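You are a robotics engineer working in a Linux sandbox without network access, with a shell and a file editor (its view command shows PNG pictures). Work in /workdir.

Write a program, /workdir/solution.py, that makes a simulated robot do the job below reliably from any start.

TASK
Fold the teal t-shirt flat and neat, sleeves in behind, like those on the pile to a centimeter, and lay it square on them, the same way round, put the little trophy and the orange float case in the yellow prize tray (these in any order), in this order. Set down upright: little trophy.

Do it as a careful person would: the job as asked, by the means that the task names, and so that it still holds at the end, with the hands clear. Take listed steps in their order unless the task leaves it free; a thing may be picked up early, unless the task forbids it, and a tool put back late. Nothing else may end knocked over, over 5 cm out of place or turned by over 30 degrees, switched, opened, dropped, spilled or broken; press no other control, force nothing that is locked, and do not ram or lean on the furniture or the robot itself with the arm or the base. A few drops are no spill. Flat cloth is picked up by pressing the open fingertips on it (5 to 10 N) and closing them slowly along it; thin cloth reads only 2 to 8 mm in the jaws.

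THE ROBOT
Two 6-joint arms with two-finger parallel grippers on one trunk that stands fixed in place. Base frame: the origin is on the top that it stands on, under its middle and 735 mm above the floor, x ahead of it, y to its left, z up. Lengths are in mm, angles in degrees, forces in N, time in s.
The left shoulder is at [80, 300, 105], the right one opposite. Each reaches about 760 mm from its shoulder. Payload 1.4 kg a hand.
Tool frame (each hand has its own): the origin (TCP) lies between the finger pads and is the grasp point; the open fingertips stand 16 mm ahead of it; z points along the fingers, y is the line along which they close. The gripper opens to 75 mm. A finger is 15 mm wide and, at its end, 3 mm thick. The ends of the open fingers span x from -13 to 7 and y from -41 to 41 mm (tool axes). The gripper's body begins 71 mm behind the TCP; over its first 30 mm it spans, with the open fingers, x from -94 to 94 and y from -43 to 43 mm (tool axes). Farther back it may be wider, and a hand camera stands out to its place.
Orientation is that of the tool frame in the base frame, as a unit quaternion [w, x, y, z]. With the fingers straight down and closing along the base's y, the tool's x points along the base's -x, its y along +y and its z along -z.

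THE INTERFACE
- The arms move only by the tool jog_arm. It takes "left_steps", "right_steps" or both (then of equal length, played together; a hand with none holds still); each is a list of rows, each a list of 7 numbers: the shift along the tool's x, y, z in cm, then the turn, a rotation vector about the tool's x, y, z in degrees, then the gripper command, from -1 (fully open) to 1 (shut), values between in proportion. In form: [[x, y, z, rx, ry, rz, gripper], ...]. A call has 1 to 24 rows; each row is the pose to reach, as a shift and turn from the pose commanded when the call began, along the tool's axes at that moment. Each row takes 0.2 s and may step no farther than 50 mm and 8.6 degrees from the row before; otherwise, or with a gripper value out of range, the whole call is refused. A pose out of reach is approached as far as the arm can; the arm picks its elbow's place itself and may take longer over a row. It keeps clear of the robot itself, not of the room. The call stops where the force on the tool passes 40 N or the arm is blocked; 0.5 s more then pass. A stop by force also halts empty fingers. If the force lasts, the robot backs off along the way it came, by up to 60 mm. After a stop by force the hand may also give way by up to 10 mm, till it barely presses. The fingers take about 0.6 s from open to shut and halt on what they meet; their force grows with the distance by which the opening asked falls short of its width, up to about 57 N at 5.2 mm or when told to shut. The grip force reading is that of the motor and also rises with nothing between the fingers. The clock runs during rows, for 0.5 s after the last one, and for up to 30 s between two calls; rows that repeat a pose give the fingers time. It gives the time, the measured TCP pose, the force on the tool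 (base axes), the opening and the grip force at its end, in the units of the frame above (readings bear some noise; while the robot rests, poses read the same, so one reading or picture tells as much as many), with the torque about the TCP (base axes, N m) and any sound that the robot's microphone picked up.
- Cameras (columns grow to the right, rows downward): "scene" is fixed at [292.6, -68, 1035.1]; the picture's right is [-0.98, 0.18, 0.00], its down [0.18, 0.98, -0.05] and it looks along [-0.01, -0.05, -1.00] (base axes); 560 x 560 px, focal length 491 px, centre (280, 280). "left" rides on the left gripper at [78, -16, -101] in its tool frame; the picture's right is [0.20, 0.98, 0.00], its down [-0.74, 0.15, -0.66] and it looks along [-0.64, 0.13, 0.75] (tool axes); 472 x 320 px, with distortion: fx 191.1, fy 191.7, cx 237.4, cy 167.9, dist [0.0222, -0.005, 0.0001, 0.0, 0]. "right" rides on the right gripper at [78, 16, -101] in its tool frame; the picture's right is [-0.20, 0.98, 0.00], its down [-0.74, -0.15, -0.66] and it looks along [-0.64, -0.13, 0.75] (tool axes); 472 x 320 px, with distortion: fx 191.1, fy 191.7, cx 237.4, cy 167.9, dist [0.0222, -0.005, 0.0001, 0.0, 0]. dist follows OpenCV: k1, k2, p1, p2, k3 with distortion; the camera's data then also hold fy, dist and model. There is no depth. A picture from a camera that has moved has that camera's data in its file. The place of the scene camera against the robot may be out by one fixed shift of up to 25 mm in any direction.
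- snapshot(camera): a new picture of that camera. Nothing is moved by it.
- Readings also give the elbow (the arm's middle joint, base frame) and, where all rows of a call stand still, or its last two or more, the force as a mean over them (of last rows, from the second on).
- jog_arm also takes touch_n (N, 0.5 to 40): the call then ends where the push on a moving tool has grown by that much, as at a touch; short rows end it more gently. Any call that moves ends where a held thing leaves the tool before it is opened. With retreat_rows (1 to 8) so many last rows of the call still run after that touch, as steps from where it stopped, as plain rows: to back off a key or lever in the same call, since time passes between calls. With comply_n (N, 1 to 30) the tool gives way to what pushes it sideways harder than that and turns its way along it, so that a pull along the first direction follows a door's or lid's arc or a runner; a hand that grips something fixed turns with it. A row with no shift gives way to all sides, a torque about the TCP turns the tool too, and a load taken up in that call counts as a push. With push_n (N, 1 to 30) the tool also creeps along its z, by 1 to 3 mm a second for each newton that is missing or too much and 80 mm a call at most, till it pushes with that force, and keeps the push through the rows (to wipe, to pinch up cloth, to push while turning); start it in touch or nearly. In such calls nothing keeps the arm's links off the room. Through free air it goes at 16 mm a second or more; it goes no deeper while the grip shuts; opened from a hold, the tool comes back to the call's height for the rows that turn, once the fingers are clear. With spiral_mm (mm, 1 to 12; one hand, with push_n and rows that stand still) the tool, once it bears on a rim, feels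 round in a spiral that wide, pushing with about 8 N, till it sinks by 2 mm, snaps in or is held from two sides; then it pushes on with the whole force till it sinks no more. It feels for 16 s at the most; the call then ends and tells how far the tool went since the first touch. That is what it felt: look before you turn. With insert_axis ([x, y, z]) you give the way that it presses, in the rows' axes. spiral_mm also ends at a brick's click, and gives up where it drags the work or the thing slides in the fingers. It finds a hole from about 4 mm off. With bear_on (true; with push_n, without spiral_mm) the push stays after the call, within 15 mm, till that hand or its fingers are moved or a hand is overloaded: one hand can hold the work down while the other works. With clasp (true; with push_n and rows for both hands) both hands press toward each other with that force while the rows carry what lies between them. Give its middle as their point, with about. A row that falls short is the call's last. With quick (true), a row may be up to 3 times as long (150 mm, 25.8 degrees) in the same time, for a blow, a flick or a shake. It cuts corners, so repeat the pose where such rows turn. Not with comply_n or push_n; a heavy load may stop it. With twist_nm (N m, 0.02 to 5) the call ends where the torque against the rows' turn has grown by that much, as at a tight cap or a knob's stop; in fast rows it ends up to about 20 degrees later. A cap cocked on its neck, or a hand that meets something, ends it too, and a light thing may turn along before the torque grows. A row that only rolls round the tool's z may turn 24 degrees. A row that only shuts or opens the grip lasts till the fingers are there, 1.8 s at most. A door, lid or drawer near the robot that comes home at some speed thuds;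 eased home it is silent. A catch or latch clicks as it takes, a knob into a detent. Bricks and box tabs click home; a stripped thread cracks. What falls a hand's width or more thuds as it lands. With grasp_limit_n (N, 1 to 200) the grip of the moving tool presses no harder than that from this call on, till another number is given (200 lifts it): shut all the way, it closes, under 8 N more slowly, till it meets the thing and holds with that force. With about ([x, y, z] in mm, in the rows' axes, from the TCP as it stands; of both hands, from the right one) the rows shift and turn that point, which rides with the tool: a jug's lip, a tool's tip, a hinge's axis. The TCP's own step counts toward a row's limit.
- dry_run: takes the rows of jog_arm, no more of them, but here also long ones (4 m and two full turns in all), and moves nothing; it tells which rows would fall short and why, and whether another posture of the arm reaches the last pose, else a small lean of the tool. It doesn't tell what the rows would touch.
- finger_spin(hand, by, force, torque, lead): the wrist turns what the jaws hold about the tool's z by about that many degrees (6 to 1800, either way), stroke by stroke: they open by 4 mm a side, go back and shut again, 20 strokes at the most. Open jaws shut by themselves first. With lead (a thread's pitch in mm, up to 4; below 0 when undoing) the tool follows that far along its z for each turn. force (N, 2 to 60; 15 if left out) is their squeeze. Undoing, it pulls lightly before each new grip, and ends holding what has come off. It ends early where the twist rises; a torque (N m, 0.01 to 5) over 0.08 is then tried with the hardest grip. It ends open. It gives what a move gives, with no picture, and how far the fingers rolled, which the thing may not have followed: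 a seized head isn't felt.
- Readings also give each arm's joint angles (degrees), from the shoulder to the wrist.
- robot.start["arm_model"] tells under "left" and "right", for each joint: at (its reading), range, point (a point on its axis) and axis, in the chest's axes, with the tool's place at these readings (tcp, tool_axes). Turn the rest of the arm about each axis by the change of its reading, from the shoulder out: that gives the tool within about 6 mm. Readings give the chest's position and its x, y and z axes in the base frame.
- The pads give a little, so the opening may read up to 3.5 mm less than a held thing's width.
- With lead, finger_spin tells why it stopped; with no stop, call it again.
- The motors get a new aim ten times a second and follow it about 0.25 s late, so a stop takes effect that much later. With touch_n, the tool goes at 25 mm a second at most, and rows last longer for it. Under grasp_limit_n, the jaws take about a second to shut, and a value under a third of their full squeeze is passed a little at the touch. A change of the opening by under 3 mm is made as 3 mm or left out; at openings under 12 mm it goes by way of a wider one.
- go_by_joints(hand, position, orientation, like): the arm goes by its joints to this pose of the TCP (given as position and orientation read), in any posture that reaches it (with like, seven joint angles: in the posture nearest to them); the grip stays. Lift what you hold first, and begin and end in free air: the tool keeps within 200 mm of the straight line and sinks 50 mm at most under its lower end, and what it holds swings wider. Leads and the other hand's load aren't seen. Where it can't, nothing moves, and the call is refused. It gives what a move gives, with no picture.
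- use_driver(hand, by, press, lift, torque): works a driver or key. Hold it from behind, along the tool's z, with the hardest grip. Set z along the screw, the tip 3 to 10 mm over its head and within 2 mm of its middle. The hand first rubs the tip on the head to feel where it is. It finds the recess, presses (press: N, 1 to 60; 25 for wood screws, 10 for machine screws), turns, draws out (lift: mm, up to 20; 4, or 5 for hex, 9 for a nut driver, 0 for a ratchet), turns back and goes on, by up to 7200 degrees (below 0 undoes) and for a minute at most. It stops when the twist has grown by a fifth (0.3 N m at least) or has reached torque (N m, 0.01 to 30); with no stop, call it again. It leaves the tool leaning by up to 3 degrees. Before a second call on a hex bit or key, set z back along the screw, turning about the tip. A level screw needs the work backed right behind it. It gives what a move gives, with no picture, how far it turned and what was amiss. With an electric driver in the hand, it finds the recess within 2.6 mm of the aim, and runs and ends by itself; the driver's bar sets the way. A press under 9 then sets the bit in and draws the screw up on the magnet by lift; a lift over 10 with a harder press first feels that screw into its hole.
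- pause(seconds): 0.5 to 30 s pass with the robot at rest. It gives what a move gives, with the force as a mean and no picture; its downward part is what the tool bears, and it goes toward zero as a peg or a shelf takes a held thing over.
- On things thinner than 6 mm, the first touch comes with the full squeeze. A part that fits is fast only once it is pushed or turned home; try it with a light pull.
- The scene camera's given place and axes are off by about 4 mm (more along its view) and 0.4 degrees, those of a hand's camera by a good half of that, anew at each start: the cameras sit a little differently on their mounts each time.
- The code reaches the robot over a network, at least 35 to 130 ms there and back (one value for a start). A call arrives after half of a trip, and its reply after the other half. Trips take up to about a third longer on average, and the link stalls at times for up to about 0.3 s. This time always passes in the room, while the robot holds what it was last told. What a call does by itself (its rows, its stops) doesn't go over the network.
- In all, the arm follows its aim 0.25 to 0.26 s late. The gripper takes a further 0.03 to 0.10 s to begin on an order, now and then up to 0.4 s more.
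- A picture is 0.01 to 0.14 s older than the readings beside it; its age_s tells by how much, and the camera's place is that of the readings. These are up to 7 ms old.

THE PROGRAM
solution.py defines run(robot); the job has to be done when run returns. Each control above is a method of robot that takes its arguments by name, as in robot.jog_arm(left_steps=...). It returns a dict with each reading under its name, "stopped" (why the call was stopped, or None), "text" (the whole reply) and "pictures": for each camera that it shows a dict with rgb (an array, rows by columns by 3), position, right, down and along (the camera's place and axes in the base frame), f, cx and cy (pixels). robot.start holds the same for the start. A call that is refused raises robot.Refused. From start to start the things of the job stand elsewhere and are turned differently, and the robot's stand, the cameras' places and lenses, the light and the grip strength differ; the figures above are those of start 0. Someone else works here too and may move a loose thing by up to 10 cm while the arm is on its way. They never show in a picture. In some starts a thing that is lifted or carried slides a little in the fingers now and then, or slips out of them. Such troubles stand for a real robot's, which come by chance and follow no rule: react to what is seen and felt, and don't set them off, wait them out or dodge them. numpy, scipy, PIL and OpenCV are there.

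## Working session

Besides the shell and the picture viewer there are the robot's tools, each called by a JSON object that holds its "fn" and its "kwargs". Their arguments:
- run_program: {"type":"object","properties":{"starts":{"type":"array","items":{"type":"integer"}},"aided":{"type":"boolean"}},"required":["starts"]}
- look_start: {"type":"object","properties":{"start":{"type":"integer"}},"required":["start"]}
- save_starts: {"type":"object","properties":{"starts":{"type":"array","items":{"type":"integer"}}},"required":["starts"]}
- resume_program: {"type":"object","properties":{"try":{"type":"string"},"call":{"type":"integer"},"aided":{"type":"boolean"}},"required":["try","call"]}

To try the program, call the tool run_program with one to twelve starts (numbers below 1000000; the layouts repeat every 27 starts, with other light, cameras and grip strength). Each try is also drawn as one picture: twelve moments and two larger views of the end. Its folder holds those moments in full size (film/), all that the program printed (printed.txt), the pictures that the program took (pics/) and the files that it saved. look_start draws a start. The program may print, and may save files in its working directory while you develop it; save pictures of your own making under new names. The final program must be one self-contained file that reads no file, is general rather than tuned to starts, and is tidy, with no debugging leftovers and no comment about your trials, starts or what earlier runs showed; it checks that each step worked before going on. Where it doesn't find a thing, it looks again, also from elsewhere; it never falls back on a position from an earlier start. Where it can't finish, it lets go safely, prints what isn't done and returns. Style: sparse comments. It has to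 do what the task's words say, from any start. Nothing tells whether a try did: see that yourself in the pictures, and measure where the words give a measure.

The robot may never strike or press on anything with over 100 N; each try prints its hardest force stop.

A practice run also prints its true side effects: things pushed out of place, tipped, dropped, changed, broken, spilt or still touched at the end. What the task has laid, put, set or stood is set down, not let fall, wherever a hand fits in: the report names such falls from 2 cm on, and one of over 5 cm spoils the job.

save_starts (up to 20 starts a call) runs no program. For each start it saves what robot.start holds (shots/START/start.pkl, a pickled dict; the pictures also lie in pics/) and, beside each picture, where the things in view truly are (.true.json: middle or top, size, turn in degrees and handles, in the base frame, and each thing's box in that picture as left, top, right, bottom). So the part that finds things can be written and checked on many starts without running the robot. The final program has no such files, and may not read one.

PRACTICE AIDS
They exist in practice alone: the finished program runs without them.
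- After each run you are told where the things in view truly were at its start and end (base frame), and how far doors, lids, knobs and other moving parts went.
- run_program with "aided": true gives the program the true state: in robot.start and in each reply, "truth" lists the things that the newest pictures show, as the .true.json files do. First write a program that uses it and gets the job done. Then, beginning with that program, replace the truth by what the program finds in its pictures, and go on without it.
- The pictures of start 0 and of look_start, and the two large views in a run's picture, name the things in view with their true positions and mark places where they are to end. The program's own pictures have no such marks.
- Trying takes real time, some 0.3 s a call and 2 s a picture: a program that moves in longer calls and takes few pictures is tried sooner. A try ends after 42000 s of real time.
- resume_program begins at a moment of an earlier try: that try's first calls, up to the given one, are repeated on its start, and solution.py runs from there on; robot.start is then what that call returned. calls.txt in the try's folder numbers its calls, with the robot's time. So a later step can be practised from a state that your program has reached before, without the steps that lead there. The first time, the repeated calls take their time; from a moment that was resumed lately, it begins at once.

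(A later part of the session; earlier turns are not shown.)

```bash
cd /workdir; cat dev/src/g_main.py dev/src/f_stack.py
```

```text
# High enough to clear the tray's rim even after a slide in the fingers, and no higher.
CARRY_Z = {TROPHY: 46.0, CASE: 60.0}


def hand_points(tip, R, gap):
    """Points along the edges of both fingers, and under the camera."""
    edges = np.linspace(FINGER[:4] * [0.8, 0.6, 1] - [0, 0, 3], FINGER[4:], 8).reshape(-1, 3) + [0, gap / 2, 0]
    camera = [(x, y, -82) for x in (55, 75, 95) for y in (-30, 0, 30)]
    return (np.vstack([edges, edges * [1, -1, 1], camera]) - TIP) @ R.T + tip


def way_around(a, b, obstacle, room=70):
    """The places from a to b, by a detour where the straight line comes too near the obstacle."""
    def nearest(places):
        line = np.vstack([np.linspace(p, q, 30) for p, q in zip([a] + places, places)])
        return np.linalg.norm(line - obstacle, axis=1).min()

    ways = [[b]] + [[obstacle + r * unit(deg), b] for r in (85, 110, 140) for deg in range(0, 360, 20)]
    room = min(room, *(np.linalg.norm(p - obstacle) - 2 for p in (a, b)))
    return min(ways, key=lambda way: 20 * max(0, room - nearest(way)) + np.linalg.norm(np.diff([a] + way, axis=0), axis=1).sum())


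def choose_grasp(arm, name, pose, others):
    """The axes and the width for gripping a small thing low down, leaning as little as may be."""
    tip, options = with_z(pose, 2), []
    outward = bearing(tip[:2] - arm.base)
    for quarter in range(4):
        heading, width = pose[2] + 90 * quarter, SIZES[name][1 - quarter % 2]
        for lean in range(0, 51, 3) if abs(wrapped(heading - outward)) < 100 else []:
            R = tool_axes(heading, lean)
            if arm.reaches(tip + (CARRY_Z[name] + 6) * Z, R) and not arm.cramped(tip, R):
                room = clearance(hand_points(tip, R, width + 24), others)
                options.append((lean + 0.4 * width + 0.1 * abs(wrapped(heading - outward)) + 5 * max(0, 10 - room), R, width))
                break
    if not options:
        raise Trouble(f'the {name} is out of reach')
    return min(options, key=lambda option: option[0])[1:]


def look_closely(bot, arm, name, near, floor=0.0):
    view = bot.look(arm)
    pose, fit = locate([view], name, near, 110, floor)
    keep(view, 'r_close_' + name.split()[-1]); log('close', name, pose, round(fit, 2), 'true', truth_of(name))  #D
    if FAKE: return np.array(near)  #D
    if fit < LEAST_FIT[name]:
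        raise Trouble(f'the {name} is not where it was')
    return pose


def pick(bot, arm, name, pose, others):
    """Grips a small thing low down and lifts it; tells where the fingers were and how wide it is."""
    for _ in range(5):
        R, width = choose_grasp(arm, name, pose, others)
        gap = min(75, width + 30)
        if np.linalg.norm(arm.aim.tip[:2] - pose[:2]) > 1 and arm.aim.tip[2] < 80:
            bot.move({arm: [arm.aim.but(tip=with_z(arm.aim.tip, 85))]})
        bot.travel(arm, with_z(pose, 85), R)
        bot.move({arm: [arm.aim.but(gap=gap)] * 2})
        seen = look_closely(bot, arm, name, pose)
        moved, pose = np.linalg.norm(seen[:2] - pose[:2]), seen
        if moved > 15:
            continue
        R, width = choose_grasp(arm, name, pose, others)
        gap = min(75, width + 30)
        for z in (64, 36):
            bot.move({arm: [Aim(with_z(pose, z), R, gap, 0)]})
            bot.trim([arm])
        seen = look_closely(bot, arm, name, pose)
        moved, pose = np.linalg.norm(seen[:2] - pose[:2]), seen
        if moved < 8:
            break
    else:
        raise Trouble(f'the {name} did not stay in its place')
    bot.move({arm: [Aim(with_z(pose, 18), R, gap, 0)]})
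    bot.trim([arm])
    bot.move({arm: [Aim(with_z(pose, 5), R, gap, 0), Aim(with_z(pose, 2), R, gap, 1.5)]})
    grip = Aim(with_z(pose, bot.where(arm)[0][2] + 1), R, gap, 0)
    bot.move({arm: [grip]})
    for _ in range(4):
        before = bot.opening(arm)
        bot.move({arm: [grip.but(gap=0)] * 4}, grasp_limit_n=20)
        if before - bot.opening(arm) < 1:
            break
    grip = grip.but(tip=with_z(pose, bot.where(arm)[0][2]), gap=0)
    log('grip', name, grip.tip, 'gap', bot.opening(arm), 'tilt', np.degrees(np.arccos(-R[2, 2])))  #D
    if FAKE: bot.read[arm.name + '_finger_gap'] = width  #D
    if not width - 4.5 < bot.opening(arm) < width + 3:
        raise Trouble(f'the {name} was not gripped squarely')
    bot.move({arm: [grip.shifted(10 * Z), grip.shifted(CARRY_Z[name] * Z)]}, step=15)
    return grip, width


def carry_way(arm, goal, avoid):
    """The aims that take a held thing level to the goal, done turning before the hand comes near its own foot."""
    start = arm.aim
    corners = [start.tip[:2]] + ([goal.tip[:2]] if avoid is None else way_around(start.tip[:2], goal.tip[:2], avoid[:2]))
    line = np.vstack([np.linspace(a, b, int(np.linalg.norm(b - a) / 22) + 2)[1:] for a, b in zip(corners, corners[1:])])
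    turned = next((k for k, xy in enumerate(line, 1) if k > 1 and arm.distance(xy) < 260), len(line))
    turned = max(1, min(turned, len(line) - 2))
    return [start.toward(goal, min(1, k / turned)).but(tip=with_z(xy, goal.tip[2])) for k, xy in enumerate(line, 1)]


def slots(arm, name, grip, width, tray, others):
    """The places in the tray for a held thing, with the hand's axes there, the roomiest first."""
    inside = np.array(SIZES[TRAY][:2]) / 2 - 4
    length = sum(SIZES[name][:2]) - width
    body = np.array([(a * length, b * width, 5) for a in np.linspace(-0.5, 0.5, 7) for b in np.linspace(-0.5, 0.5, 7)])
    shape = np.vstack([body @ rot(Z, bearing(grip.R[:2, 1]) + 90).T, hand_points(grip.tip[2] * Z, grip.R, width + 10)]) + TRAY_FLOOR * Z
    first = all(clearance(pose[None, :2], [(tray, SIZES[TRAY])]) > 0 for pose, _ in others)
    options = []
    for angle in tray[2] - bearing(grip.R[:2, 1]) + np.arange(0, 360, 15):
        for slot in with_z(placed(tray, [(u, v) for u in (-18, 0, 18) for v in range(-36, 37, 6)]), 0):
            points = shape @ rot(Z, angle).T + slot
            room = min((inside - np.abs(local(tray, points[points[:, 2] < 31]))).min(), clearance(points, others))
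            off = abs(wrapped(bearing(grip.R[:2, 1]) + angle - 90 - bearing(slot[:2] - arm.base)))
            along = local(tray, points[:len(body)])[:, 1]
            spare = max(along.min(), -along.max())
            if room > 2 and off < 118 and (spare > -10 or not first):
                merit = min(room, 9) + 0.2 * spare + 0.01 * arm.distance(slot) * (name == TROPHY) if first else min(room, 14)
                options.append((0.02 * off - merit, slot, rot(Z, angle) @ grip.R))
    return [option[1:] for option in sorted(options, key=lambda option: option[0])]


def choose_slot(bot, arm, options, grip, height, avoid):
    """The first of the places that the arm can get to; None if this grip allows none."""
    for slot, R in options[:120]:
        if not arm.cramped(slot, R) and all(arm.reaches(slot + z * Z, R) for z in (5, height + 6)):
            goal = Aim(slot + (grip.tip[2] + height) * Z, R, 0, 0)
            inward = with_z(arm.base - slot[:2], 0) / arm.distance(slot)
            if bot.can_follow(arm, carry_way(arm, goal, avoid) + [goal.shifted(8 * inward - height * Z)]):
                return slot, R
    return None


def nearer_place(arm, grip, height, others):
    """A free place on the table from which a thing can be gripped upright, and the hand's axes there."""
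    places = [np.array([x, y, 0.0]) for x in range(340, 481, 20) for y in range(-380, -100, 20)]
    for place in sorted(places, key=lambda p: 3 * max(0, 90 - clearance(p[None, :2], others)) + abs(arm.distance(p) - 400)):
        R = rot(Z, bearing(place[:2] - arm.base) - bearing(grip.tip[:2] - arm.base)) @ grip.R
        if all(arm.reaches(place + z * Z, R) for z in (2, height + 6)):
            return place, R
    return with_z(grip.tip, 0), grip.R


def lower(bot, arm, goal, level):
    """Lowers the held thing till it stands; False, with the thing raised again, if it stands too high."""
    for z in (level + 36, level + 24, level + 16, level + 8, level - 1):
        if z > level + 20:
            bot.trim([arm])
        bot.move({arm: [goal.but(tip=with_z(goal.tip, z), press=2 * (z < level))]}, step=8)
        if bot.where(arm)[0][2] > z + 4.5:
            break
    log('set', bot.where(arm)[0] - with_z(goal.tip, level), bot.opening(arm))  #D
    if bot.where(arm)[0][2] < level + 19:
        return True
    bot.move({arm: [goal]})
    return False


def leave(bot, arm, width):
    rest = arm.aim.but(tip=with_z(arm.aim.tip, bot.where(arm)[0][2] + 1), press=0)
    bot.move({arm: [rest, rest.but(gap=width + 8), rest.but(gap=width + 8)]})
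    bot.move({arm: [rest.shifted(z * Z, gap=width + wider) for z, wider in ((6, 10), (14, 16), (40, 16), (85, 16))]}, step=25)
    peek(bot, arm, 'set')  #D
    bot.park(arm)


def moved_tray(views, tray):
    """The tray's new pose if the pictures clearly show that it has been moved, else None."""
    seen, fit = locate(views, TRAY, tray, 110)
    before = fit_score([(view, colour_votes(view, tray)) for view in views], SHAPES[TRAY], tray, 0.0, halo=1.0)
    log('tray', seen, round(fit, 2), round(before, 2), 'true', truth_of(TRAY))  #D
    if fit > max(LEAST_FIT[TRAY], before + 0.14) and np.linalg.norm(seen[:2] - tray[:2]) > 8:
        return np.r_[seen[:2], tray[2] + wrapped(seen[2] - tray[2], 180)]
    return None


def put_in_tray(bot, name, found):
    arm, tray, height = bot.right, found[TRAY], CARRY_Z[name]
    others = {other: (found[other], SIZES[other]) for other in found if other not in (name, TRAY)}
    avoid = found.get(TROPHY) if name == CASE else None
    grip, width = pick(bot, arm, name, found[name], [*others.values(), (tray, SIZES[TRAY])])
    for attempt in range(5):
        slot = choose_slot(bot, arm, slots(arm, name, grip, width, tray, others.values()), grip, height, avoid) if attempt < 4 else None
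        place, R = slot or nearer_place(arm, grip, height, [*others.values(), (tray, SIZES[TRAY])])
        goal = Aim(with_z(place, grip.tip[2] + height), R, 0, 0)
        way, views = carry_way(arm, goal, avoid), []
        # The held thing hides the tray's far rim at the end of the way, but not shortly before.
        for part in filter(None, (way[:-3], way[-3:])):
            bot.move({arm: part})
            views.append(bot.look(arm))
            keep(views[-1], 'r_tray')  #D
        if FAKE: bot.read[arm.name + '_finger_gap'] = width  #D
        if abs(bot.opening(arm) - width) > 6:
            raise Slip(f'the {name} slipped out of the fingers')
        seen = moved_tray(views + [bot.scene()], tray) if slot else None
        if seen is None and lower(bot, arm, goal, grip.tip[2] + TRAY_FLOOR * bool(slot)):
            return leave(bot, arm, width)
        if seen is not None:
            for other, (pose, size) in others.items():
                if clearance(pose[None, :2], [(tray, SIZES[TRAY])]) < 0:
                    others[other] = np.r_[placed(seen, local(tray, pose)), pose[2] + seen[2] - tray[2]], size
            tray = seen
    raise Trouble(f'no place was found for the {name}')


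def fill_tray(bot):
    handled = set()
    for attempt in range(8):
        found, inside = survey(bot, handled)
        if FAKE: inside = [TROPHY, CASE][:attempt]  #D
        left = [name for name in (TROPHY, CASE) if name not in inside]
        ready = [name for name in left if name in found and TRAY in found]
        if attempt == 7 or not ready:
            break
        name = min(ready, key=lambda name: bot.right.distance(found[name]))
        handled.add(name)
        try:
            put_in_tray(bot, name, found)
        except Trouble as trouble:
            log('trouble', trouble)  #D
            withdraw(bot, 60)
    if left:
        raise Trouble('not seen standing in the tray: ' + ', '.join(left))


def withdraw(bot, gap):
    """Sets down what the hands hold, opens them and takes them away."""
    for arm in bot.arms:
        bot.adopt(arm, arm.aim.gap)
        if arm.aim.gap == 0 and bot.opening(arm) > 0.8:
            with suppress(Trouble, bot.robot.Refused):
                bot.move({arm: [arm.aim.but(tip=with_z(arm.aim.tip, min(arm.aim.tip[2], 5)))]}, touch_n=5)
    for arm in bot.arms:
        for _ in range(2):
            with suppress(Trouble, bot.robot.Refused):
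                bot.adopt(arm, arm.aim.gap)
                if arm.aim.tip[2] < 190:
                    wide = max(min(gap, bot.opening(arm) + 25), bot.opening(arm))
                    bot.move({arm: [arm.aim.shifted(z * Z, gap=wide) for z in (1, 2, 3, max(10, 95 - arm.aim.tip[2]))]})
                bot.park(arm)
                break


def do_shirt(bot):
    pose = calibrate(bot)
    save_cal(bot)  #D
    pile = find_pile(bot, pose)
    pole = [(np.array([0, 0, deg]), (92, 38, 999)) for deg in range(0, 180, 45)]
    things = [(at, SIZES[name]) for name, at in survey(bot)[0].items()] + pole + [(pile, PILE_SIZE + [6, 16, 0])]
    shirt = Shirt(pose)
    stack(bot, shirt, fold(bot, shirt, things), pile, things)


def run(robot):
    bot = Bot(robot)
    for job, step in (('the t-shirt', do_shirt), ('the prize tray', fill_tray)):
        try:
            step(bot)
        except (Trouble, robot.Refused, ArithmeticError, LookupError, ValueError, cv2.error) as trouble:
            log('FAILED', __import__('traceback').format_exc())  #D
            print(f'Not done, {job}: {trouble}')
            withdraw(bot, 30)


PACKET_Z = 6, 14


def shove(bot, arm, pose, goal, z=7.0, force=4.0):
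    """Presses the open fingers on the packet's middle and slides and turns it to the goal."""
    a, b = with_z(pose, z), with_z(goal, z)
    angle, length = wrapped(goal[2] - pose[2]), np.linalg.norm(b - a)
    # The packet lags behind the hand, in its turn less so while it also slides.
    angle += np.clip(2 * angle, -6, 6) * (1 - 0.8 * min(1, length / 80)) + 0.06 * angle
    b = b + (b - a) * 9 / (length + 4)
    first, last = (bearing(p[:2] - arm.base) for p in (a, b))
    R = rot(Z, (first + last - angle) / 2) @ FINGERS_DOWN
    R = within_reach(arm, max((a, b), key=arm.distance) + 12 * Z, R)
    bot.travel(arm, a + 90 * Z, R)
    bot.move({arm: [Aim(a + 45 * Z, R, 70, 0)]})
    bot.trim([arm])
    bot.move({arm: [Aim(a + 10 * Z, R, 70, 0), Aim(a, R, 70, force - 1)]}, step=15)
    level = bot.where(arm)[0][2]
    log('shove', arm.name, pose, goal, 'level', level, 'tilt', np.degrees(np.arccos(-R[2, 2])))  #D
    count = int(max(abs(angle) / 7.5, np.linalg.norm(b - a) / 22)) + 1
    bot.move({arm: [Aim(with_z(a + (b - a) * t, level), rot(Z, angle * t) @ R, 70, force) for t in np.linspace(0, 1, count + 1)]})
    rise(bot, [arm], 80)
    bot.park(arm)


def packet_on_table(bot, guess, closely=True):
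    """The packet's pose and size, and the pictures of it."""
    views = [bot.scene()]
    keep(views[0], 'S_packet')  #D
    if FAKE: return np.array(guess), np.array([224, 186]), packet_views(bot, guess, 25)  #D
    score, pose = spot_packet(views, guess, 10, 160, 30)
    log('spot', pose, score)  #D
    if score < 0.85 or closely or bot.oblique:
        views += packet_views(bot, pose if score > 0.85 else guess, 25)
        score, pose = spot_packet(views, guess, 10, 160, 30)
    if score < 0.5:
        raise Trouble('the folded t-shirt was not found')
    pose, size = measure_packet(views, pose, PACKET_Z)
    log('packet', pose, size, score); state('packet', pose)  #D
    return pose, size, views


def move_packet(bot, pose, goal, closely=False):
    shove(bot, min(bot.arms, key=lambda arm: max(arm.distance(pose), arm.distance(goal))), pose, goal)
    return packet_on_table(bot, goal, closely)


def beside(pile):
    return np.r_[placed(pile, [0, -272]), pile[2]]


def turn_round(bot, pose, pile, things):
    """Slides the packet to a free place and turns it about the same way round as the pile."""
    spots = np.stack(np.meshgrid(np.arange(220, 380, 10.0), np.arange(-80, 160, 10.0)), -1).reshape(-1, 2)
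    room = min(spots, key=lambda xy: 10 * max(0, 170 - clearance(xy, things)) + 0.2 * np.linalg.norm(xy - beside(pile)[:2])
               + max(0, min(arm.distance(xy) for arm in bot.arms) - 360))
    pose = move_packet(bot, pose, np.r_[room, pose[2]])[0]
    for _ in range(4):
        pose = move_packet(bot, pose, np.r_[room, pile[2]])[0]
        if abs(wrapped(pile[2] - pose[2])) < 20:
            return pose
    raise Trouble('the folded t-shirt could not be turned round')


def bring_beside(bot, pose, pile):
    """Slides the packet square to the pile's right."""
    for _ in range(4):
        pose, size, views = move_packet(bot, pose, beside(pile), True)
        angle, off = abs(wrapped(pile[2] - pose[2])), np.abs(local(beside(pile), pose))
        if angle < 2.5 and off[0] < 7 and off[1] < 15:
            break
    if angle > 10 or off.max() > 30:
        raise Trouble('the folded t-shirt could not be brought to the pile')
    return pose, size, views


def edge_axes(yaw, lean):
    """Closing across the packet, with the fingers leaning toward its middle."""
    return rot(Z, yaw - 90) @ rot(Y, -lean) @ rot(Z, 90) @ FINGERS_DOWN


def take_edge(bot, arm, inner, yaw, wide):
    """Pinches the packet's left edge whole: one fingertip presses at `inner`, the other closes along the table."""
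    def at(gap, z, press=0):
        R = within_reach(arm, with_z(inner, 10), edge_axes(yaw, min(35, np.degrees(np.arcsin(7 / max(gap, 10))))))
        half = R[:, 1] * np.sign(R[:2, 1] @ unit(yaw + 90)) * max(gap, 8) / 2
        return Aim(with_z(inner + half[:2], z + abs(half[2])), R, gap, press)

    bot.travel(arm, *at(wide, 90)[:2])
    for z in (55, 40):
        bot.move({arm: [at(wide, z)]})
        bot.trim([arm])
    bot.move({arm: [at(wide, 10), at(wide, 0, 3)]}, step=15)
    z = min(0, bot.where(arm)[0][2] - at(wide, 0).tip[2])
    shut(bot, {arm: [at(gap, z, 6) for gap in (*np.arange(wide, 26, -6), 25, 21, 17, 13.5, 10, 5, 0, 0)]})
    log('edge gap', bot.opening(arm), 'z', z, 'wide', wide, bot.where(arm)[0] - with_z(inner, 0))  #D


def draw_onto_pile(bot, pose, views, pile, inset):
    """Takes the packet by its left edge, lifts that edge over the pile and draws the rest after it."""
    arm = bot.left
    edge = side_line(views, pose, np.arange(-28.0, 13, 4), 94, PACKET_Z)
    if FAKE: edge = np.full(9, 94)  #D
    if np.isfinite(edge).sum() < 3:
        raise Trouble('the left edge of the folded t-shirt was not seen')
    for deeper in inset + np.array([0, 4, 8]):
        take_edge(bot, arm, placed(pose, [3, np.nanmedian(edge) - 36 - deeper]), pose[2], 48 + deeper)
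        if bot.opening(arm) > 2.5:
            break
        bot.move({arm: [arm.aim.shifted(z * Z, gap=44, press=0) for z in (3, 4, 70)]})
    else:
        raise Trouble('the folded t-shirt could not be gripped')
    first, last = local(pile, bot.where(arm)[0])[1], local(pose, bot.where(arm)[0])[1] + 4
    for part in (((first, 25, 15), (first + 15, 75, 0), (-130, 112, -15), (-30, 122, -15)),
                 ((last - 45, 115, -10), (last - 15, 72, 5)), ((last, 56, 25),)):
        bot.move({arm: [Aim(with_z(placed(pile, [5, v]), z), edge_axes(pile[2], lean), 0, 0) for v, z, lean in part]}, step=25)
        check_held(bot, [arm])
        bot.trim([arm])
        peek(bot, arm, 'over')  #D
    log('CORN hand', local(pile, bot.where(arm)[0]), last)  #D
    let_go(bot, {arm: 25 * unit(pile[2] + 90)}, 24)
    corners_log(bot, 'laid', pile)  #D


def silhouette(views, pose, points, normal, z):
    """How far an edge on top of the pile lies outside the points, from pictures that look over it from within."""
    at, out = placed(pose, points), np.tile(placed(np.r_[0, 0, pose[2]], normal), (len(points), 1))
    offsets = []
    for view in views:
        slant = ((at - view.pos[:2]) * out).sum(1) / (view.pos[2] - z)
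        found, ok = find_edges(view, at, out, z, 30)
        offsets.append(((view.ground(found, z)[:, :2] - at) * out).sum(1)[ok & (slant > 0.12) & (slant < 0.7)])
    return np.concatenate(offsets)


def overhang(bot, pile):
    """How far the uppermost t-shirt's left, right, fold and collar edges lie beyond the pile's; NaN where one isn't seen."""
    views = packet_views(bot, pile, 70, TOP_LOOKS, gap=0)
    along, across = np.arange(-75.0, 91, 5), np.arange(-64.0, 65, 4)
    collar = np.column_stack([np.interp(np.abs(across), PACKET[:6, 1], PACKET[:6, 0]), across])
    edges = [([(u, 94 * side) for u in along], (0, side), 58) for side in (1, -1)] + [([(111, v) for v in across], (1, 0), 58), (collar, (-1, 0), 52)]
    offsets = [silhouette(views, pile, *edge) for edge in edges]
    return np.array([np.median(off) if len(off) > 5 else np.nan for off in offsets])


def stack(bot, shirt, pose, pile, things):
    pose = turn_round(bot, pose, pile, things)
    pile = fit_pile(bot, pile)
    if pile is None:
        raise Trouble('the pile of t-shirts is not where it was')
    pose, size, views = bring_beside(bot, pose, pile)
    log('CORN size', size); corners_log(bot, 'before', pile)  #D
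    # Where the lower half is the narrower one, the fingers have to bite deeper to get it.
    width = shirt.half[1] + shirt.half[-1]
    draw_onto_pile(bot, pose, views, pile, np.clip(width[126] - width[374] - 4, 0, 10))
    beyond = overhang(bot, pile)
    log('CORN beyond', beyond); packet_views(bot, pile, 70, ((60, 0, 0),), gap=0)  #D
    if np.any(np.abs(size - [229, 186]) > 12):
        raise Trouble(f'it is folded to {size[0]:.0f} by {size[1]:.0f} mm, unlike those on the pile')
    if np.isnan(beyond).sum() > 1 or np.any(np.abs(beyond) > 11):
        raise Trouble('it was not seen to lie square on the pile')
```

```bash
cd /workdir; cat dev/src/b_view.py dev/src/c_bot.py
```

```text
# Half of the open shirt's outline: (along from the neck, across from the middle).
HALF = np.array([(0, 0), (-1.5, 21), (-6.5, 40), (-16.5, 53.7), (-5.3, 65), (25, 140.6), (54, 198.5),
                 (87.3, 252.3), (97.5, 260.2), (187.3, 204.3), (169.5, 166.8), (436, 166.5)])
OUTLINE = np.vstack([HALF, HALF[:0:-1] * [1, -1]])
PLATE_HOLES = np.array([(40, 210), (80, 210), (40, 250), (80, 250)], float)
CLOTH_Z = 2.0


class View:
    """A picture with its camera."""

    def __init__(self, pic):
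        self.rgb = pic['rgb']
        self.pos = np.array(pic['position'], float)
        self.R = Rotation.from_matrix(np.array([pic['right'], pic['down'], pic['along']]).T).as_matrix()
        self.f = np.array([pic['f'], pic.get('fy', pic['f'])])
        self.c = np.array([pic['cx'], pic['cy']]) - 0.5
        self.k = pic['dist'][:2] if 'dist' in pic else (0.0, 0.0)
        f = self.rgb.astype(np.float32)
        self.light = f.max(-1)
        teal = (np.minimum(f[..., 1], 1.1 * f[..., 2]) - f[..., 0]) / (self.light + 12)
        # What is about grey shows the camera's colour cast.
        self.teal = teal - np.float32(np.median(np.append(teal[(self.light > 90) & (np.abs(teal) < 0.17)], 0)))
        self.free = np.ones(self.light.shape, np.float32)

    def moved(self, d):
        view = copy.copy(self)
        view.pos = self.pos + d[:3]
        view.R = turn(d[3:]) @ self.R
        return view

    def project(self, points):
        Q = (np.asarray(points, float) - self.pos) @ self.R
        xy = Q[..., :2] / np.maximum(Q[..., 2:], 1e-3)
        r2 = np.minimum((xy ** 2).sum(-1, keepdims=True), 4)
        return self.c + self.f * xy * (1 + self.k[0] * r2 + self.k[1] * r2 ** 2)

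    def rays(self, uv):
        xy = xd = (np.asarray(uv, float) - self.c) / self.f
        for _ in range(4):
            r2 = (xy ** 2).sum(-1, keepdims=True)
            xy = xd / (1 + self.k[0] * r2 + self.k[1] * r2 ** 2)
        return np.concatenate([xy, np.ones_like(xy[..., :1])], -1) @ self.R.T

    def ground(self, uv, z):
        d = self.rays(uv)
        return self.pos + d * ((z - self.pos[2]) / np.minimum(d[..., 2], -1e-3))[..., None]

    def sees(self, uv):
        h, w = self.light.shape
        inside = (uv[..., 0] > 2) & (uv[..., 0] < w - 3) & (uv[..., 1] > 2) & (uv[..., 1] < h - 3)
        return inside & (self.sample(self.free, uv) > 0.5)

    def hull(self, corners):
        return cv2.fillConvexPoly(np.zeros_like(self.free), cv2.convexHull(np.round(self.project(corners)).astype(np.int32)), 1)

    def hide(self, corners):
        self.free *= 1 - self.hull(corners)

    def keep_only(self, corners):
        self.free *= self.hull(corners)

    def sample(self, img, uv):
        return map_coordinates(img, [uv[..., 1], uv[..., 0]], order=1, mode='nearest')

    def top_view(self, img, xs, ys, z, pose=np.zeros(3)):
        grid = np.stack(np.meshgrid(xs, ys, indexing='ij'), -1)
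        uv = self.project(with_z(placed(pose, grid), z)).astype(np.float32)
        return cv2.remap(img, uv[..., 0], uv[..., 1], cv2.INTER_LINEAR), self.sees(uv)


def edge_points(poly, step, skip=3.0):
    """Points along a polygon, and their outward normals."""
    following = np.roll(poly, -1, 0)
    way = np.sign(np.sum(poly[:, 0] * following[:, 1] - poly[:, 1] * following[:, 0]))
    points, normals = [], []
    for a, b in zip(poly, following):
        length = np.linalg.norm(b - a)
        if length > 2 * skip + 1:
            d = (b - a) / length
            for s in np.linspace(skip, length - skip, max(2, int(length / step))):
                points.append(a + s * d)
                normals.append(way * np.array([d[1], -d[0]]))
    return np.array(points), np.array(normals)


def outline_at(pose, poly, step):
    points, normals = edge_points(poly, step)
    return placed(pose, points), placed(np.r_[0, 0, pose[2]], normals)


def find_edges(view, points, normals, z, reach):
    """Pixels where cloth gives way to bare table, searched along the normals."""
    s = np.linspace(-reach, reach, int(4 * reach) + 1)
    uv = view.project(with_z(points[:, None] + s[:, None] * normals[:, None], np.reshape(z, (-1, 1))))
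    teal, light = view.sample(view.teal, uv), view.sample(view.light, uv)
    ok = view.sees(uv).all(1)
    found = np.zeros((len(points), 2))
    for i in np.flatnonzero(ok):
        t = teal[i]
        lo, hi = np.percentile(t, [10, 90])
        level = (hi + lo) / 2
        steps = np.flatnonzero((t[:-1] >= level) & (t[1:] < level))
        ok[i] = hi > 0.18 and hi - lo > 0.17 and len(steps) > 0
        if ok[i]:
            k = steps[np.argmin(np.abs(s[steps]))]
            ok[i] = np.median(light[i, k + 1:]) > 0.62 * np.median(light[i, :k + 1])
            found[i] = uv[i, k] + (uv[i, k + 1] - uv[i, k]) * (t[k] - level) / (t[k] - t[k + 1])
    return found, ok


def find_holes(view):
    """The bolt holes of the arms' base plates: their true places and their pixels."""
    ring = cv2.circle(np.zeros((15, 15), np.uint8), (7, 7), 7, 1, 1)
    xs, ys = np.arange(-10, 131.0), np.arange(-300, 301.0)
    top, free = view.top_view(view.rgb.mean(-1).astype(np.float32), xs, ys, 0)
    log_top = np.log(top + 10)
    spot = cv2.GaussianBlur(log_top, (0, 0), 1.5) - cv2.dilate(cv2.GaussianBlur(log_top, (0, 0), 1.0), ring)
    spot[cv2.erode(top, np.ones((13, 13))) == 0] = 0
    vote = cv2.dilate(np.where(spot > 0.08, np.minimum(spot, 0.2), -0.1 * free), np.ones((5, 5)))
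    holes = np.vstack([PLATE_HOLES, PLATE_HOLES * [1, -1]])
    cells = (holes - [xs[0], ys[0]]).astype(int)
    score = sum(vote[i - 36:i + 37, j - 36:j + 37] for i, j in cells) - 0.003 * np.hypot(*np.mgrid[-36:37, -36:37])
    true, seen = [], []
    for hole, (i, j) in zip(holes, cells + np.unravel_index(np.argmax(score), score.shape) - 36):
        if score.max() > 0.25 and vote[i, j] > 0.08:
            i, j = np.add([i - 3, j - 3], np.unravel_index(np.argmax(spot[i - 3:i + 4, j - 3:j + 4]), (7, 7)))
            patch = log_top[i - 5:i + 6, j - 5:j + 6]
            w = np.maximum(patch - (np.median(patch) + patch.max()) / 2, 0)
            true.append(hole)
            seen.append(view.project(np.array([w.sum(1) @ xs[i - 5:i + 6], w.sum(0) @ ys[j - 5:j + 6], 0]) / w.sum()))
    return np.reshape(true, (-1, 2)), np.reshape(seen, (-1, 2))


def match_outline(views, poly, z, yaws, xs, ys):
    """The pose, to a few millimetres, at which a teal outline fits the pictures best."""
    res = xs[1] - xs[0]
    vote = np.zeros((len(xs), len(ys)), np.float32)
    for view in views:
        teal, seen = view.top_view(view.teal, xs, ys, z)
        light, _ = view.top_view(view.light, xs, ys, z)
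        vote += np.where(teal > 0.19, 1.0, np.where(light > 70, -1.0, 0.0)) * seen
    half = int(np.linalg.norm(poly, axis=1).max() / res) + 5
    vote = np.pad(vote, half)
    best = -np.inf, None
    for yaw in yaws:
        corners = placed(np.array([0, 0, yaw]), poly) / res + half
        mask = cv2.fillPoly(np.zeros((2 * half + 1,) * 2, np.uint8), [np.round(corners[:, ::-1]).astype(np.int32)], 1)
        rim = cv2.dilate(mask, np.ones((7, 7))) - mask
        score = cv2.matchTemplate(vote, mask.astype(np.float32) - rim, cv2.TM_CCORR) / mask.sum()
        i, j = np.unravel_index(np.argmax(score), score.shape)
        if score[i, j] > best[0]:
            best = score[i, j], np.array([xs[i], ys[j], yaw])
    return best


def calibrate_scene(view):
    """The scene camera's error and the open shirt's pose, from the plates' holes and the shirt's outline."""
    holes, hole_px = find_holes(view)
    score, pose = match_outline([view], OUTLINE, CLOTH_Z, range(-40, 41, 2), np.arange(0, 800, 4.0), np.arange(-520, 480, 4.0))
    if score < 0.5:
        raise Trouble('the open t-shirt was not found')
    x = np.r_[np.zeros(6), pose]
    for reach in (14, 7, 6):
        found, ok = find_edges(view.moved(x[:6]), *outline_at(x[6:], OUTLINE, 8), CLOTH_Z, reach)

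        def misfit(x):
            moved = view.moved(x[:6])
            points, normals = outline_at(x[6:], OUTLINE, 8)
            edge = ((moved.ground(found[ok], CLOTH_Z)[:, :2] - points[ok]) * normals[ok]).sum(1)
            return np.r_[edge / 1.5, (moved.ground(hole_px, 0)[:, :2] - holes).ravel() / 0.5, x[:3] / 14, x[3:6] / 0.35]

        x = least_squares(misfit, x, loss='soft_l1').x
    return x[:6], x[6:]


def edge_misfit(view, found, points, normals, z):
    """Pixels between found edge points and the edge as it should appear."""
    a = view.project(with_z(points, z))
    along = view.project(with_z(points + normals[:, ::-1] * [1, -1], z)) - a
    along /= np.linalg.norm(along, axis=1)[:, None] + 1e-9
    return (found - a)[:, 0] * along[:, 1] - (found - a)[:, 1] * along[:, 0]


def calibrate_arm(arm, shots, shirt):
    """Fits the arm's errors to its camera's pictures (view, joint angles) of the open shirt."""
    points, normals = outline_at(shirt, OUTLINE, 7)
    # Each picture may also be off by itself, as the joints stick and slip.
    own = np.r_[[0.8] * 3, [0.15] * 3]
    spread = np.r_[arm.SPREAD, np.tile(own, len(shots))]
    bases = [np.hstack([arm.error_basis(q, view.pos), np.kron(np.eye(len(shots))[i], np.eye(6))])
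             for i, (view, q) in enumerate(shots)]
    usual = np.r_[arm.USUAL, np.zeros(6 * len(shots))]
    x = usual.copy()
    for reach in (32, 32, 24, 16, 10, 6, 5):
        edges = [find_edges(view.moved(A @ x), points, normals, CLOTH_Z, reach) for (view, _), A in zip(shots, bases)]
        for _ in range(4):
            H, g, fitting = np.diag(spread ** -2.0), (usual - x) / spread ** 2, 0
            for (view, _), A, (found, ok) in zip(shots, bases, edges):
                miss = np.array([edge_misfit(view.moved(A @ x + d), found[ok], points[ok], normals[ok], CLOTH_Z)
                                 for d in np.vstack([np.zeros(6), 0.01 * np.eye(6)])])
                J = (miss[1:] - miss[0]).T / 0.01 @ A
                weight = 1.5 / (1 + (miss[0] * 6 / reach) ** 2)
                H += J.T @ (weight[:, None] * J)
                g -= J.T @ (weight * miss[0])
                fitting += np.sum(np.abs(miss[0]) < 1)
            x += np.linalg.solve(H, g)
    arm.errors = x[:len(arm.SPREAD)]
    return fitting


def edge_offsets(views, points, normals, z, reach):
    """How far the cloth's edge lies outside each point; NaN where it isn't seen.

    A thick edge has two heights: its outline is the lower one from outside and the upper one from above the cloth."""
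    total, weight = np.zeros((2, len(points)))
    low, high = (z, z) if np.isscalar(z) else z
    for view in views:
        slant = ((view.pos[:2] - points) * normals).sum(1) / view.pos[2]
        height = np.where(slant > 0, low, high)
        found, ok = find_edges(view, points, normals, height, reach)
        trust = ok / (1 + (view.pos[2] / view.f[0]) ** 2 + (slant * (3 + 0.3 * (high - low))) ** 2)
        total += trust * np.where(ok, ((view.ground(found, height)[:, :2] - points) * normals).sum(1), 0)
        weight += trust
    return total / np.where(weight > 0, weight, np.nan)


def fit_pose(views, pose, points, normals, z, reaches=(20, 12, 6, 5)):
    """The pose at which edge points of a thing's own frame fit the pictures, and which of them do."""
    pose = np.array(pose, float)
    J = np.c_[normals, np.radians(points[:, 0] * normals[:, 1] - points[:, 1] * normals[:, 0])]
    for reach in reaches:
        at, out = placed(pose, points), placed(np.r_[0, 0, pose[2]], normals)
        off = edge_offsets(views, at, out, z, reach)
        seen = np.isfinite(off)
        d = least_squares(lambda d: np.r_[J[seen] @ d - off[seen], 0.02 * d], np.zeros(3), loss='soft_l1').x
        pose = np.r_[placed(pose, d[:2]), pose[2] + d[2]]
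    return pose, np.abs(np.nan_to_num(off, nan=99) - J @ d) < 2.5


def side_line(views, pose, us, v, z, reach=24):
    """The v of a lengthwise edge at each u, near the given v."""
    points = placed(pose, np.c_[us, np.full(len(us), v)])
    normals = np.tile(placed(np.r_[0, 0, pose[2]], [0, np.sign(v)]), (len(us), 1))
    return v + np.sign(v) * edge_offsets(views, points, normals, z, reach)


def end_line(views, pose, u, vs, way, z, reach=24):
    """The u of a crosswise edge at each v, near the given u; `way` is the side of the bare table."""
    points = placed(pose, np.c_[np.full(len(vs), u), vs])
    normals = np.tile(placed(np.r_[0, 0, pose[2]], [way, 0]), (len(vs), 1))
    return u + way * edge_offsets(views, points, normals, z, reach)


TABLE_MIDDLE = np.array([300.0, 0, 0])
PARKED, STRETCHED = np.array([185.0, 485, 205]), np.array([345.0, 870, 135])


class Aim(namedtuple('Aim', 'tip R gap press')):
    """Where the fingertips are to be, the tool's axes, the opening and the downward push."""

    def but(self, **changes):
        return self._replace(**changes)

    def shifted(self, by, **changes):
        return self._replace(tip=self.tip + by, **changes)

    def toward(self, other, share):
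        tip, gap, press = (a + (b - a) * share for a, b in zip((self.tip, self.gap, self.press), (other.tip, other.gap, other.press)))
        return Aim(tip, turn(turn_vector(other.R @ self.R.T) * share) @ self.R, gap, press)

    def rows_to(self, other, step, angle):
        return max(1, int(np.ceil(max(np.linalg.norm(other.tip - self.tip) / step, np.linalg.norm(turn_vector(other.R @ self.R.T)) / angle))))


def tilted(arm, tip, R, deg):
    outward = with_z(tip[:2] - arm.base, 0)
    return rot(np.cross(outward / np.linalg.norm(outward), Z), deg) @ R


def within_reach(arm, tip, R, margin=3.0):
    """The axes R, leaning outward as little as it takes to reach `tip`."""
    if arm.reaches(tip, R, margin):
        return R
    for high in range(6, 67, 6):
        if arm.reaches(tip, tilted(arm, tip, R, high), margin):
            low = high - 6
            for _ in range(4):
                middle = (low + high) / 2
                low, high = (low, middle) if arm.reaches(tip, tilted(arm, tip, R, middle), margin) else (middle, high)
            return tilted(arm, tip, R, high)
    raise Trouble(f'the {arm.name} hand cannot reach {np.round(tip)}')


def upright(arm, tip, closing=None, roll=0.0, tilt=0.0):
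    """The most upright axes that reach `tip`; `closing` is the bearing along which the fingers close."""
    heading = bearing(tip[:2] - arm.base)
    if closing is not None:
        roll = wrapped(closing - 90 - heading, 180)
    return within_reach(arm, tip, tool_axes(heading, tilt, roll), 4.0)


def leaning(arm, tip, closing, least=0):
    """Axes that close level along a bearing and lean outward no more than it takes to reach `tip`."""
    heading = bearing(tip[:2] - arm.base)
    heading += wrapped(closing - 90 - heading, 180)
    for tilt in range(least, 55, 2):
        if arm.reaches(tip, tool_axes(heading, tilt)):
            return tool_axes(heading, tilt)
    return upright(arm, tip)


def step_row(arm, asked, aim):
    (p0, R0, _), (p, R, _) = arm.asked, asked
    return [*(R0.T @ (p - p0) / 10).tolist(), *turn_vector(R0.T @ R).tolist(), float(np.clip(1 - aim.gap / 37.5, -1, 1))]


class Bot:
    """The robot, moved by where its fingertips truly are to go."""

    def __init__(self, robot):
        self.robot = robot
        self.read = robot.start
        self.left, self.right = Arm(robot.start, 'left'), Arm(robot.start, 'right')
        self.arms = self.left, self.right
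        self.scene_error = np.zeros(6)
        camera = View(robot.start['pictures']['scene'])
        self.oblique = camera.R[2, 2] > -0.82
        self.sightline = TABLE_MIDDLE + (camera.pos - TABLE_MIDDLE) * 300 / camera.pos[2]
        for arm in self.arms:
            self.adopt(arm, 75.0)

    def joints(self, arm):
        return np.array(self.read[arm.name + '_joint angles'])[Arm.JOINTS]

    def opening(self, arm):
        return self.read[arm.name + '_finger_gap']

    def reading(self, arm):
        return np.array(self.read[arm.name + '_position']), from_quat(self.read[arm.name + '_orientation'])

    def where(self, arm):
        p, R = self.reading(arm)
        e = arm.tool_error(self.joints(arm), p)
        R = turn(e[3:]) @ R
        return p + e[:3] + R @ TIP, R

    def adopt(self, arm, gap):
        arm.asked = (*self.reading(arm), self.joints(arm))
        arm.aim, arm.trim = Aim(*self.where(arm), gap, 0.0), np.zeros(3)

    def travel(self, arm, tip, R):
        """A move through free air; it also sets the commanded pose anew."""
        tip = np.asarray(tip, float)
        R = within_reach(arm, tip, R)
        asked = arm.command_for(tip, R)
        like = np.zeros(7)
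        like[Arm.JOINTS] = asked[2]
        try:
            self.read = self.robot.go_by_joints(hand=arm.name, position=asked[0].tolist(), orientation=to_quat(asked[1]), like=like.tolist())
        except self.robot.Refused:
            arm.trim = np.zeros(3)
            return self.move({arm: [Aim(tip, R, arm.aim.gap, 0.0)]})
        arm.asked, arm.aim, arm.trim = asked, Aim(tip, R, arm.aim.gap, 0.0), np.zeros(3)
        self.check([arm])

    def plan(self, arm, asked, last, aim, count, pace):
        """Rows from one aim to the next; None where they would be too long."""
        rows = []
        for k in range(1, count + 1):
            row = last.toward(aim, k / count)
            tip, before = row.tip + arm.trim, asked
            asked = arm.command_for(tip, within_reach(arm, tip, row.R), asked[2], 1.0, row.press)
            if asked is None:
                raise Trouble(f'the {arm.name} hand cannot reach {np.round(tip)}')
            if np.linalg.norm(asked[0] - before[0]) > 49 * pace or np.linalg.norm(turn_vector(asked[1] @ before[1].T)) > 8.3 * pace:
                return None
            rows.append((asked, row))
        return rows

    def move(self, ways, step=40.0, **options):
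        """Takes one arm or both through their lists of aims, in step."""
        plans = {arm: [(arm.asked, arm.aim)] for arm in ways}
        pace = 3 if options.get('quick') else 1
        for aims in zip(*ways.values()):
            least = max(plans[arm][-1][1].rows_to(aim, step * pace, 7.5 * pace) for arm, aim in zip(ways, aims))
            for count in range(least, least + 12):
                legs = [self.plan(arm, *plans[arm][-1], aim, count, pace) for arm, aim in zip(ways, aims)]
                if all(legs):
                    break
            else:
                raise Trouble('no smooth way was found for a move')
            for arm, leg in zip(ways, legs):
                plans[arm] += leg
        count = min(len(plan) for plan in plans.values())
        for part in np.array_split(np.arange(1, count), -(-(count - 1) // 24)):
            for arm, plan in plans.items():
                options[arm.name + '_steps'] = [step_row(arm, *plan[k]) for k in part]
            self.read = self.robot.jog_arm(**options)
            for arm, plan in plans.items():
                arm.asked, arm.aim = plan[part[-1]]
            self.check(plans)

    def can_follow(self, arm, aims):
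        """Asks the robot, without moving it, whether the arm could go through these aims."""
        asked, rows = arm.asked, []
        for aim in aims[::-1][::len(aims) // 24 + 1][::-1]:
            asked = arm.command_for(aim.tip + arm.trim, aim.R, asked[2], 1.0)
            if asked is None:
                return False
            rows.append(step_row(arm, asked, aim))
        return 'short' not in self.robot.dry_run(**{arm.name + '_steps': rows})['text']

    def check(self, arms):
        if self.read['stopped'] or 'out of reach' in self.read['text']:
            for arm in arms:
                self.adopt(arm, arm.aim.gap)
            why = self.read['stopped'] or 'out of reach'
            raise (Slip if 'left the tool' in why else Trouble)('a move was cut short: ' + why)

    def trim(self, arms):
        """Takes up the sideways lag of the joints for the coming moves, and tells how large it was."""
        worst = 0.0
        for arm in arms:
            miss = with_z(self.where(arm)[0] - arm.aim.tip, 0)
            arm.trim = arm.trim - 0.8 * miss
            worst = max(worst, np.linalg.norm(miss))
        return worst

    def park(self, *arms):
        """The hand that is farther ahead goes first, since it swings away from the other."""
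        for arm in sorted(arms, key=lambda arm: -arm.aim.tip[0]):
            self.travel(arm, PARKED * [1, arm.side, 1], tool_axes(55 * arm.side, 30))

    def snapshot(self, camera):
        return View(self.robot.snapshot(camera=camera)['pictures'][camera])

    def hide_fingers(self, view, arm, tcp, R):
        for side in (1, -1):
            view.hide((FINGER + [0, self.opening(arm) / 2, 0]) * [1, side, 1] @ R.T + tcp)

    def hide_arm(self, view, arm):
        joints = arm.forward(self.joints(arm))[2]
        for point in np.vstack([np.linspace(a, b, 12) for a, b in zip([with_z(arm.base, 30), *joints[1:]], joints[1:])]):
            radius = 48 * view.f[0] / max(100, (point - view.pos) @ view.R[:, 2])
            cv2.circle(view.free, np.round(view.project(point)).astype(int).tolist(), int(radius), 0, -1)
        tip, R = self.where(arm)
        for part in HAND:
            view.hide((part - TIP) @ R.T + tip)
        self.hide_fingers(view, arm, tip - R @ TIP, R)

    def scene(self):
        """The scene camera's picture; a parked arm that stands in its way stretches aside for it."""
        aside = [arm for arm in self.arms if arm.distance(self.sightline) < 180 and np.allclose(arm.aim.tip, PARKED * [1, arm.side, 1])]
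        for arm in aside:
            self.travel(arm, STRETCHED * [1, arm.side, 1], tool_axes(63 * arm.side, 60))
        view = self.snapshot('scene').moved(self.scene_error)
        for arm in self.arms:
            self.hide_arm(view, arm)
        self.park(*aside)
        return view

    def raw_look(self, arm):
        view = self.snapshot(arm.name)
        view.free[235:] = 0
        self.hide_fingers(view, arm, *self.reading(arm))
        return view

    def look(self, arm):
        view = self.raw_look(arm)
        return view.moved(arm.error_basis(self.joints(arm), view.pos) @ arm.errors)


def calibration_shots(bot, arm, shirt):
    shots = []
    for u, v, z, tilt, roll in [(170, 190, 95, 0, 0), (150, 150, 75, 0, -50), (130, 60, 70, 0, 0), (110, 0, 60, 0, 60),
                                (130, -40, 60, 10, -50), (200, 80, 120, 15, 0), (270, 20, 50, 20, -30),
                                (260, 110, 50, 0, 40), (330, 130, 70, 30, 0), (230, 170, 95, 5, -20)]:
        tip = with_z(placed(shirt, [u, v * arm.side]), z)
        R = upright(arm, tip, roll=roll * arm.side, tilt=tilt)
        if R[2, 2] < -0.75:
            bot.travel(arm, tip, R)
            shots.append((bot.raw_look(arm), bot.joints(arm)))
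    bot.park(arm)
    return shots


def calibrate(bot):
    """Learns the errors of the cameras and arms from the open shirt, and gives its pose."""
    bot.park(*bot.arms)
    for _ in range(3):
        bot.scene_error = np.zeros(6)
        bot.scene_error, shirt = calibrate_scene(bot.scene())
        shots = [calibration_shots(bot, arm, shirt) for arm in bot.arms]
        again, fitting = fit_pose([bot.scene()], shirt, *edge_points(OUTLINE, 6), CLOTH_Z)
        log('cal again', again - shirt, fitting.mean())  #D
        if FAKE: again, fitting = shirt, np.ones(1)  #D
        if fitting.mean() > 0.5 and np.abs(again - shirt).max() < 3:
            if min(calibrate_arm(arm, own, shirt) for arm, own in zip(bot.arms, shots)) >= 120:
                return shirt
    raise Trouble("the hands' cameras saw too little of the open t-shirt")
```

```bash
cd /workdir; for s in 205 212 637 286 124; do echo "== $s"; grep -E "^(search|close|grip |set |tray|into|in tray|trouble|FAILED|Not done)" runs/063_start$s/log.txt | cut -c1-150 | head -30; done
```

```text
== 205
== 212
== 637
== 286
== 124
```

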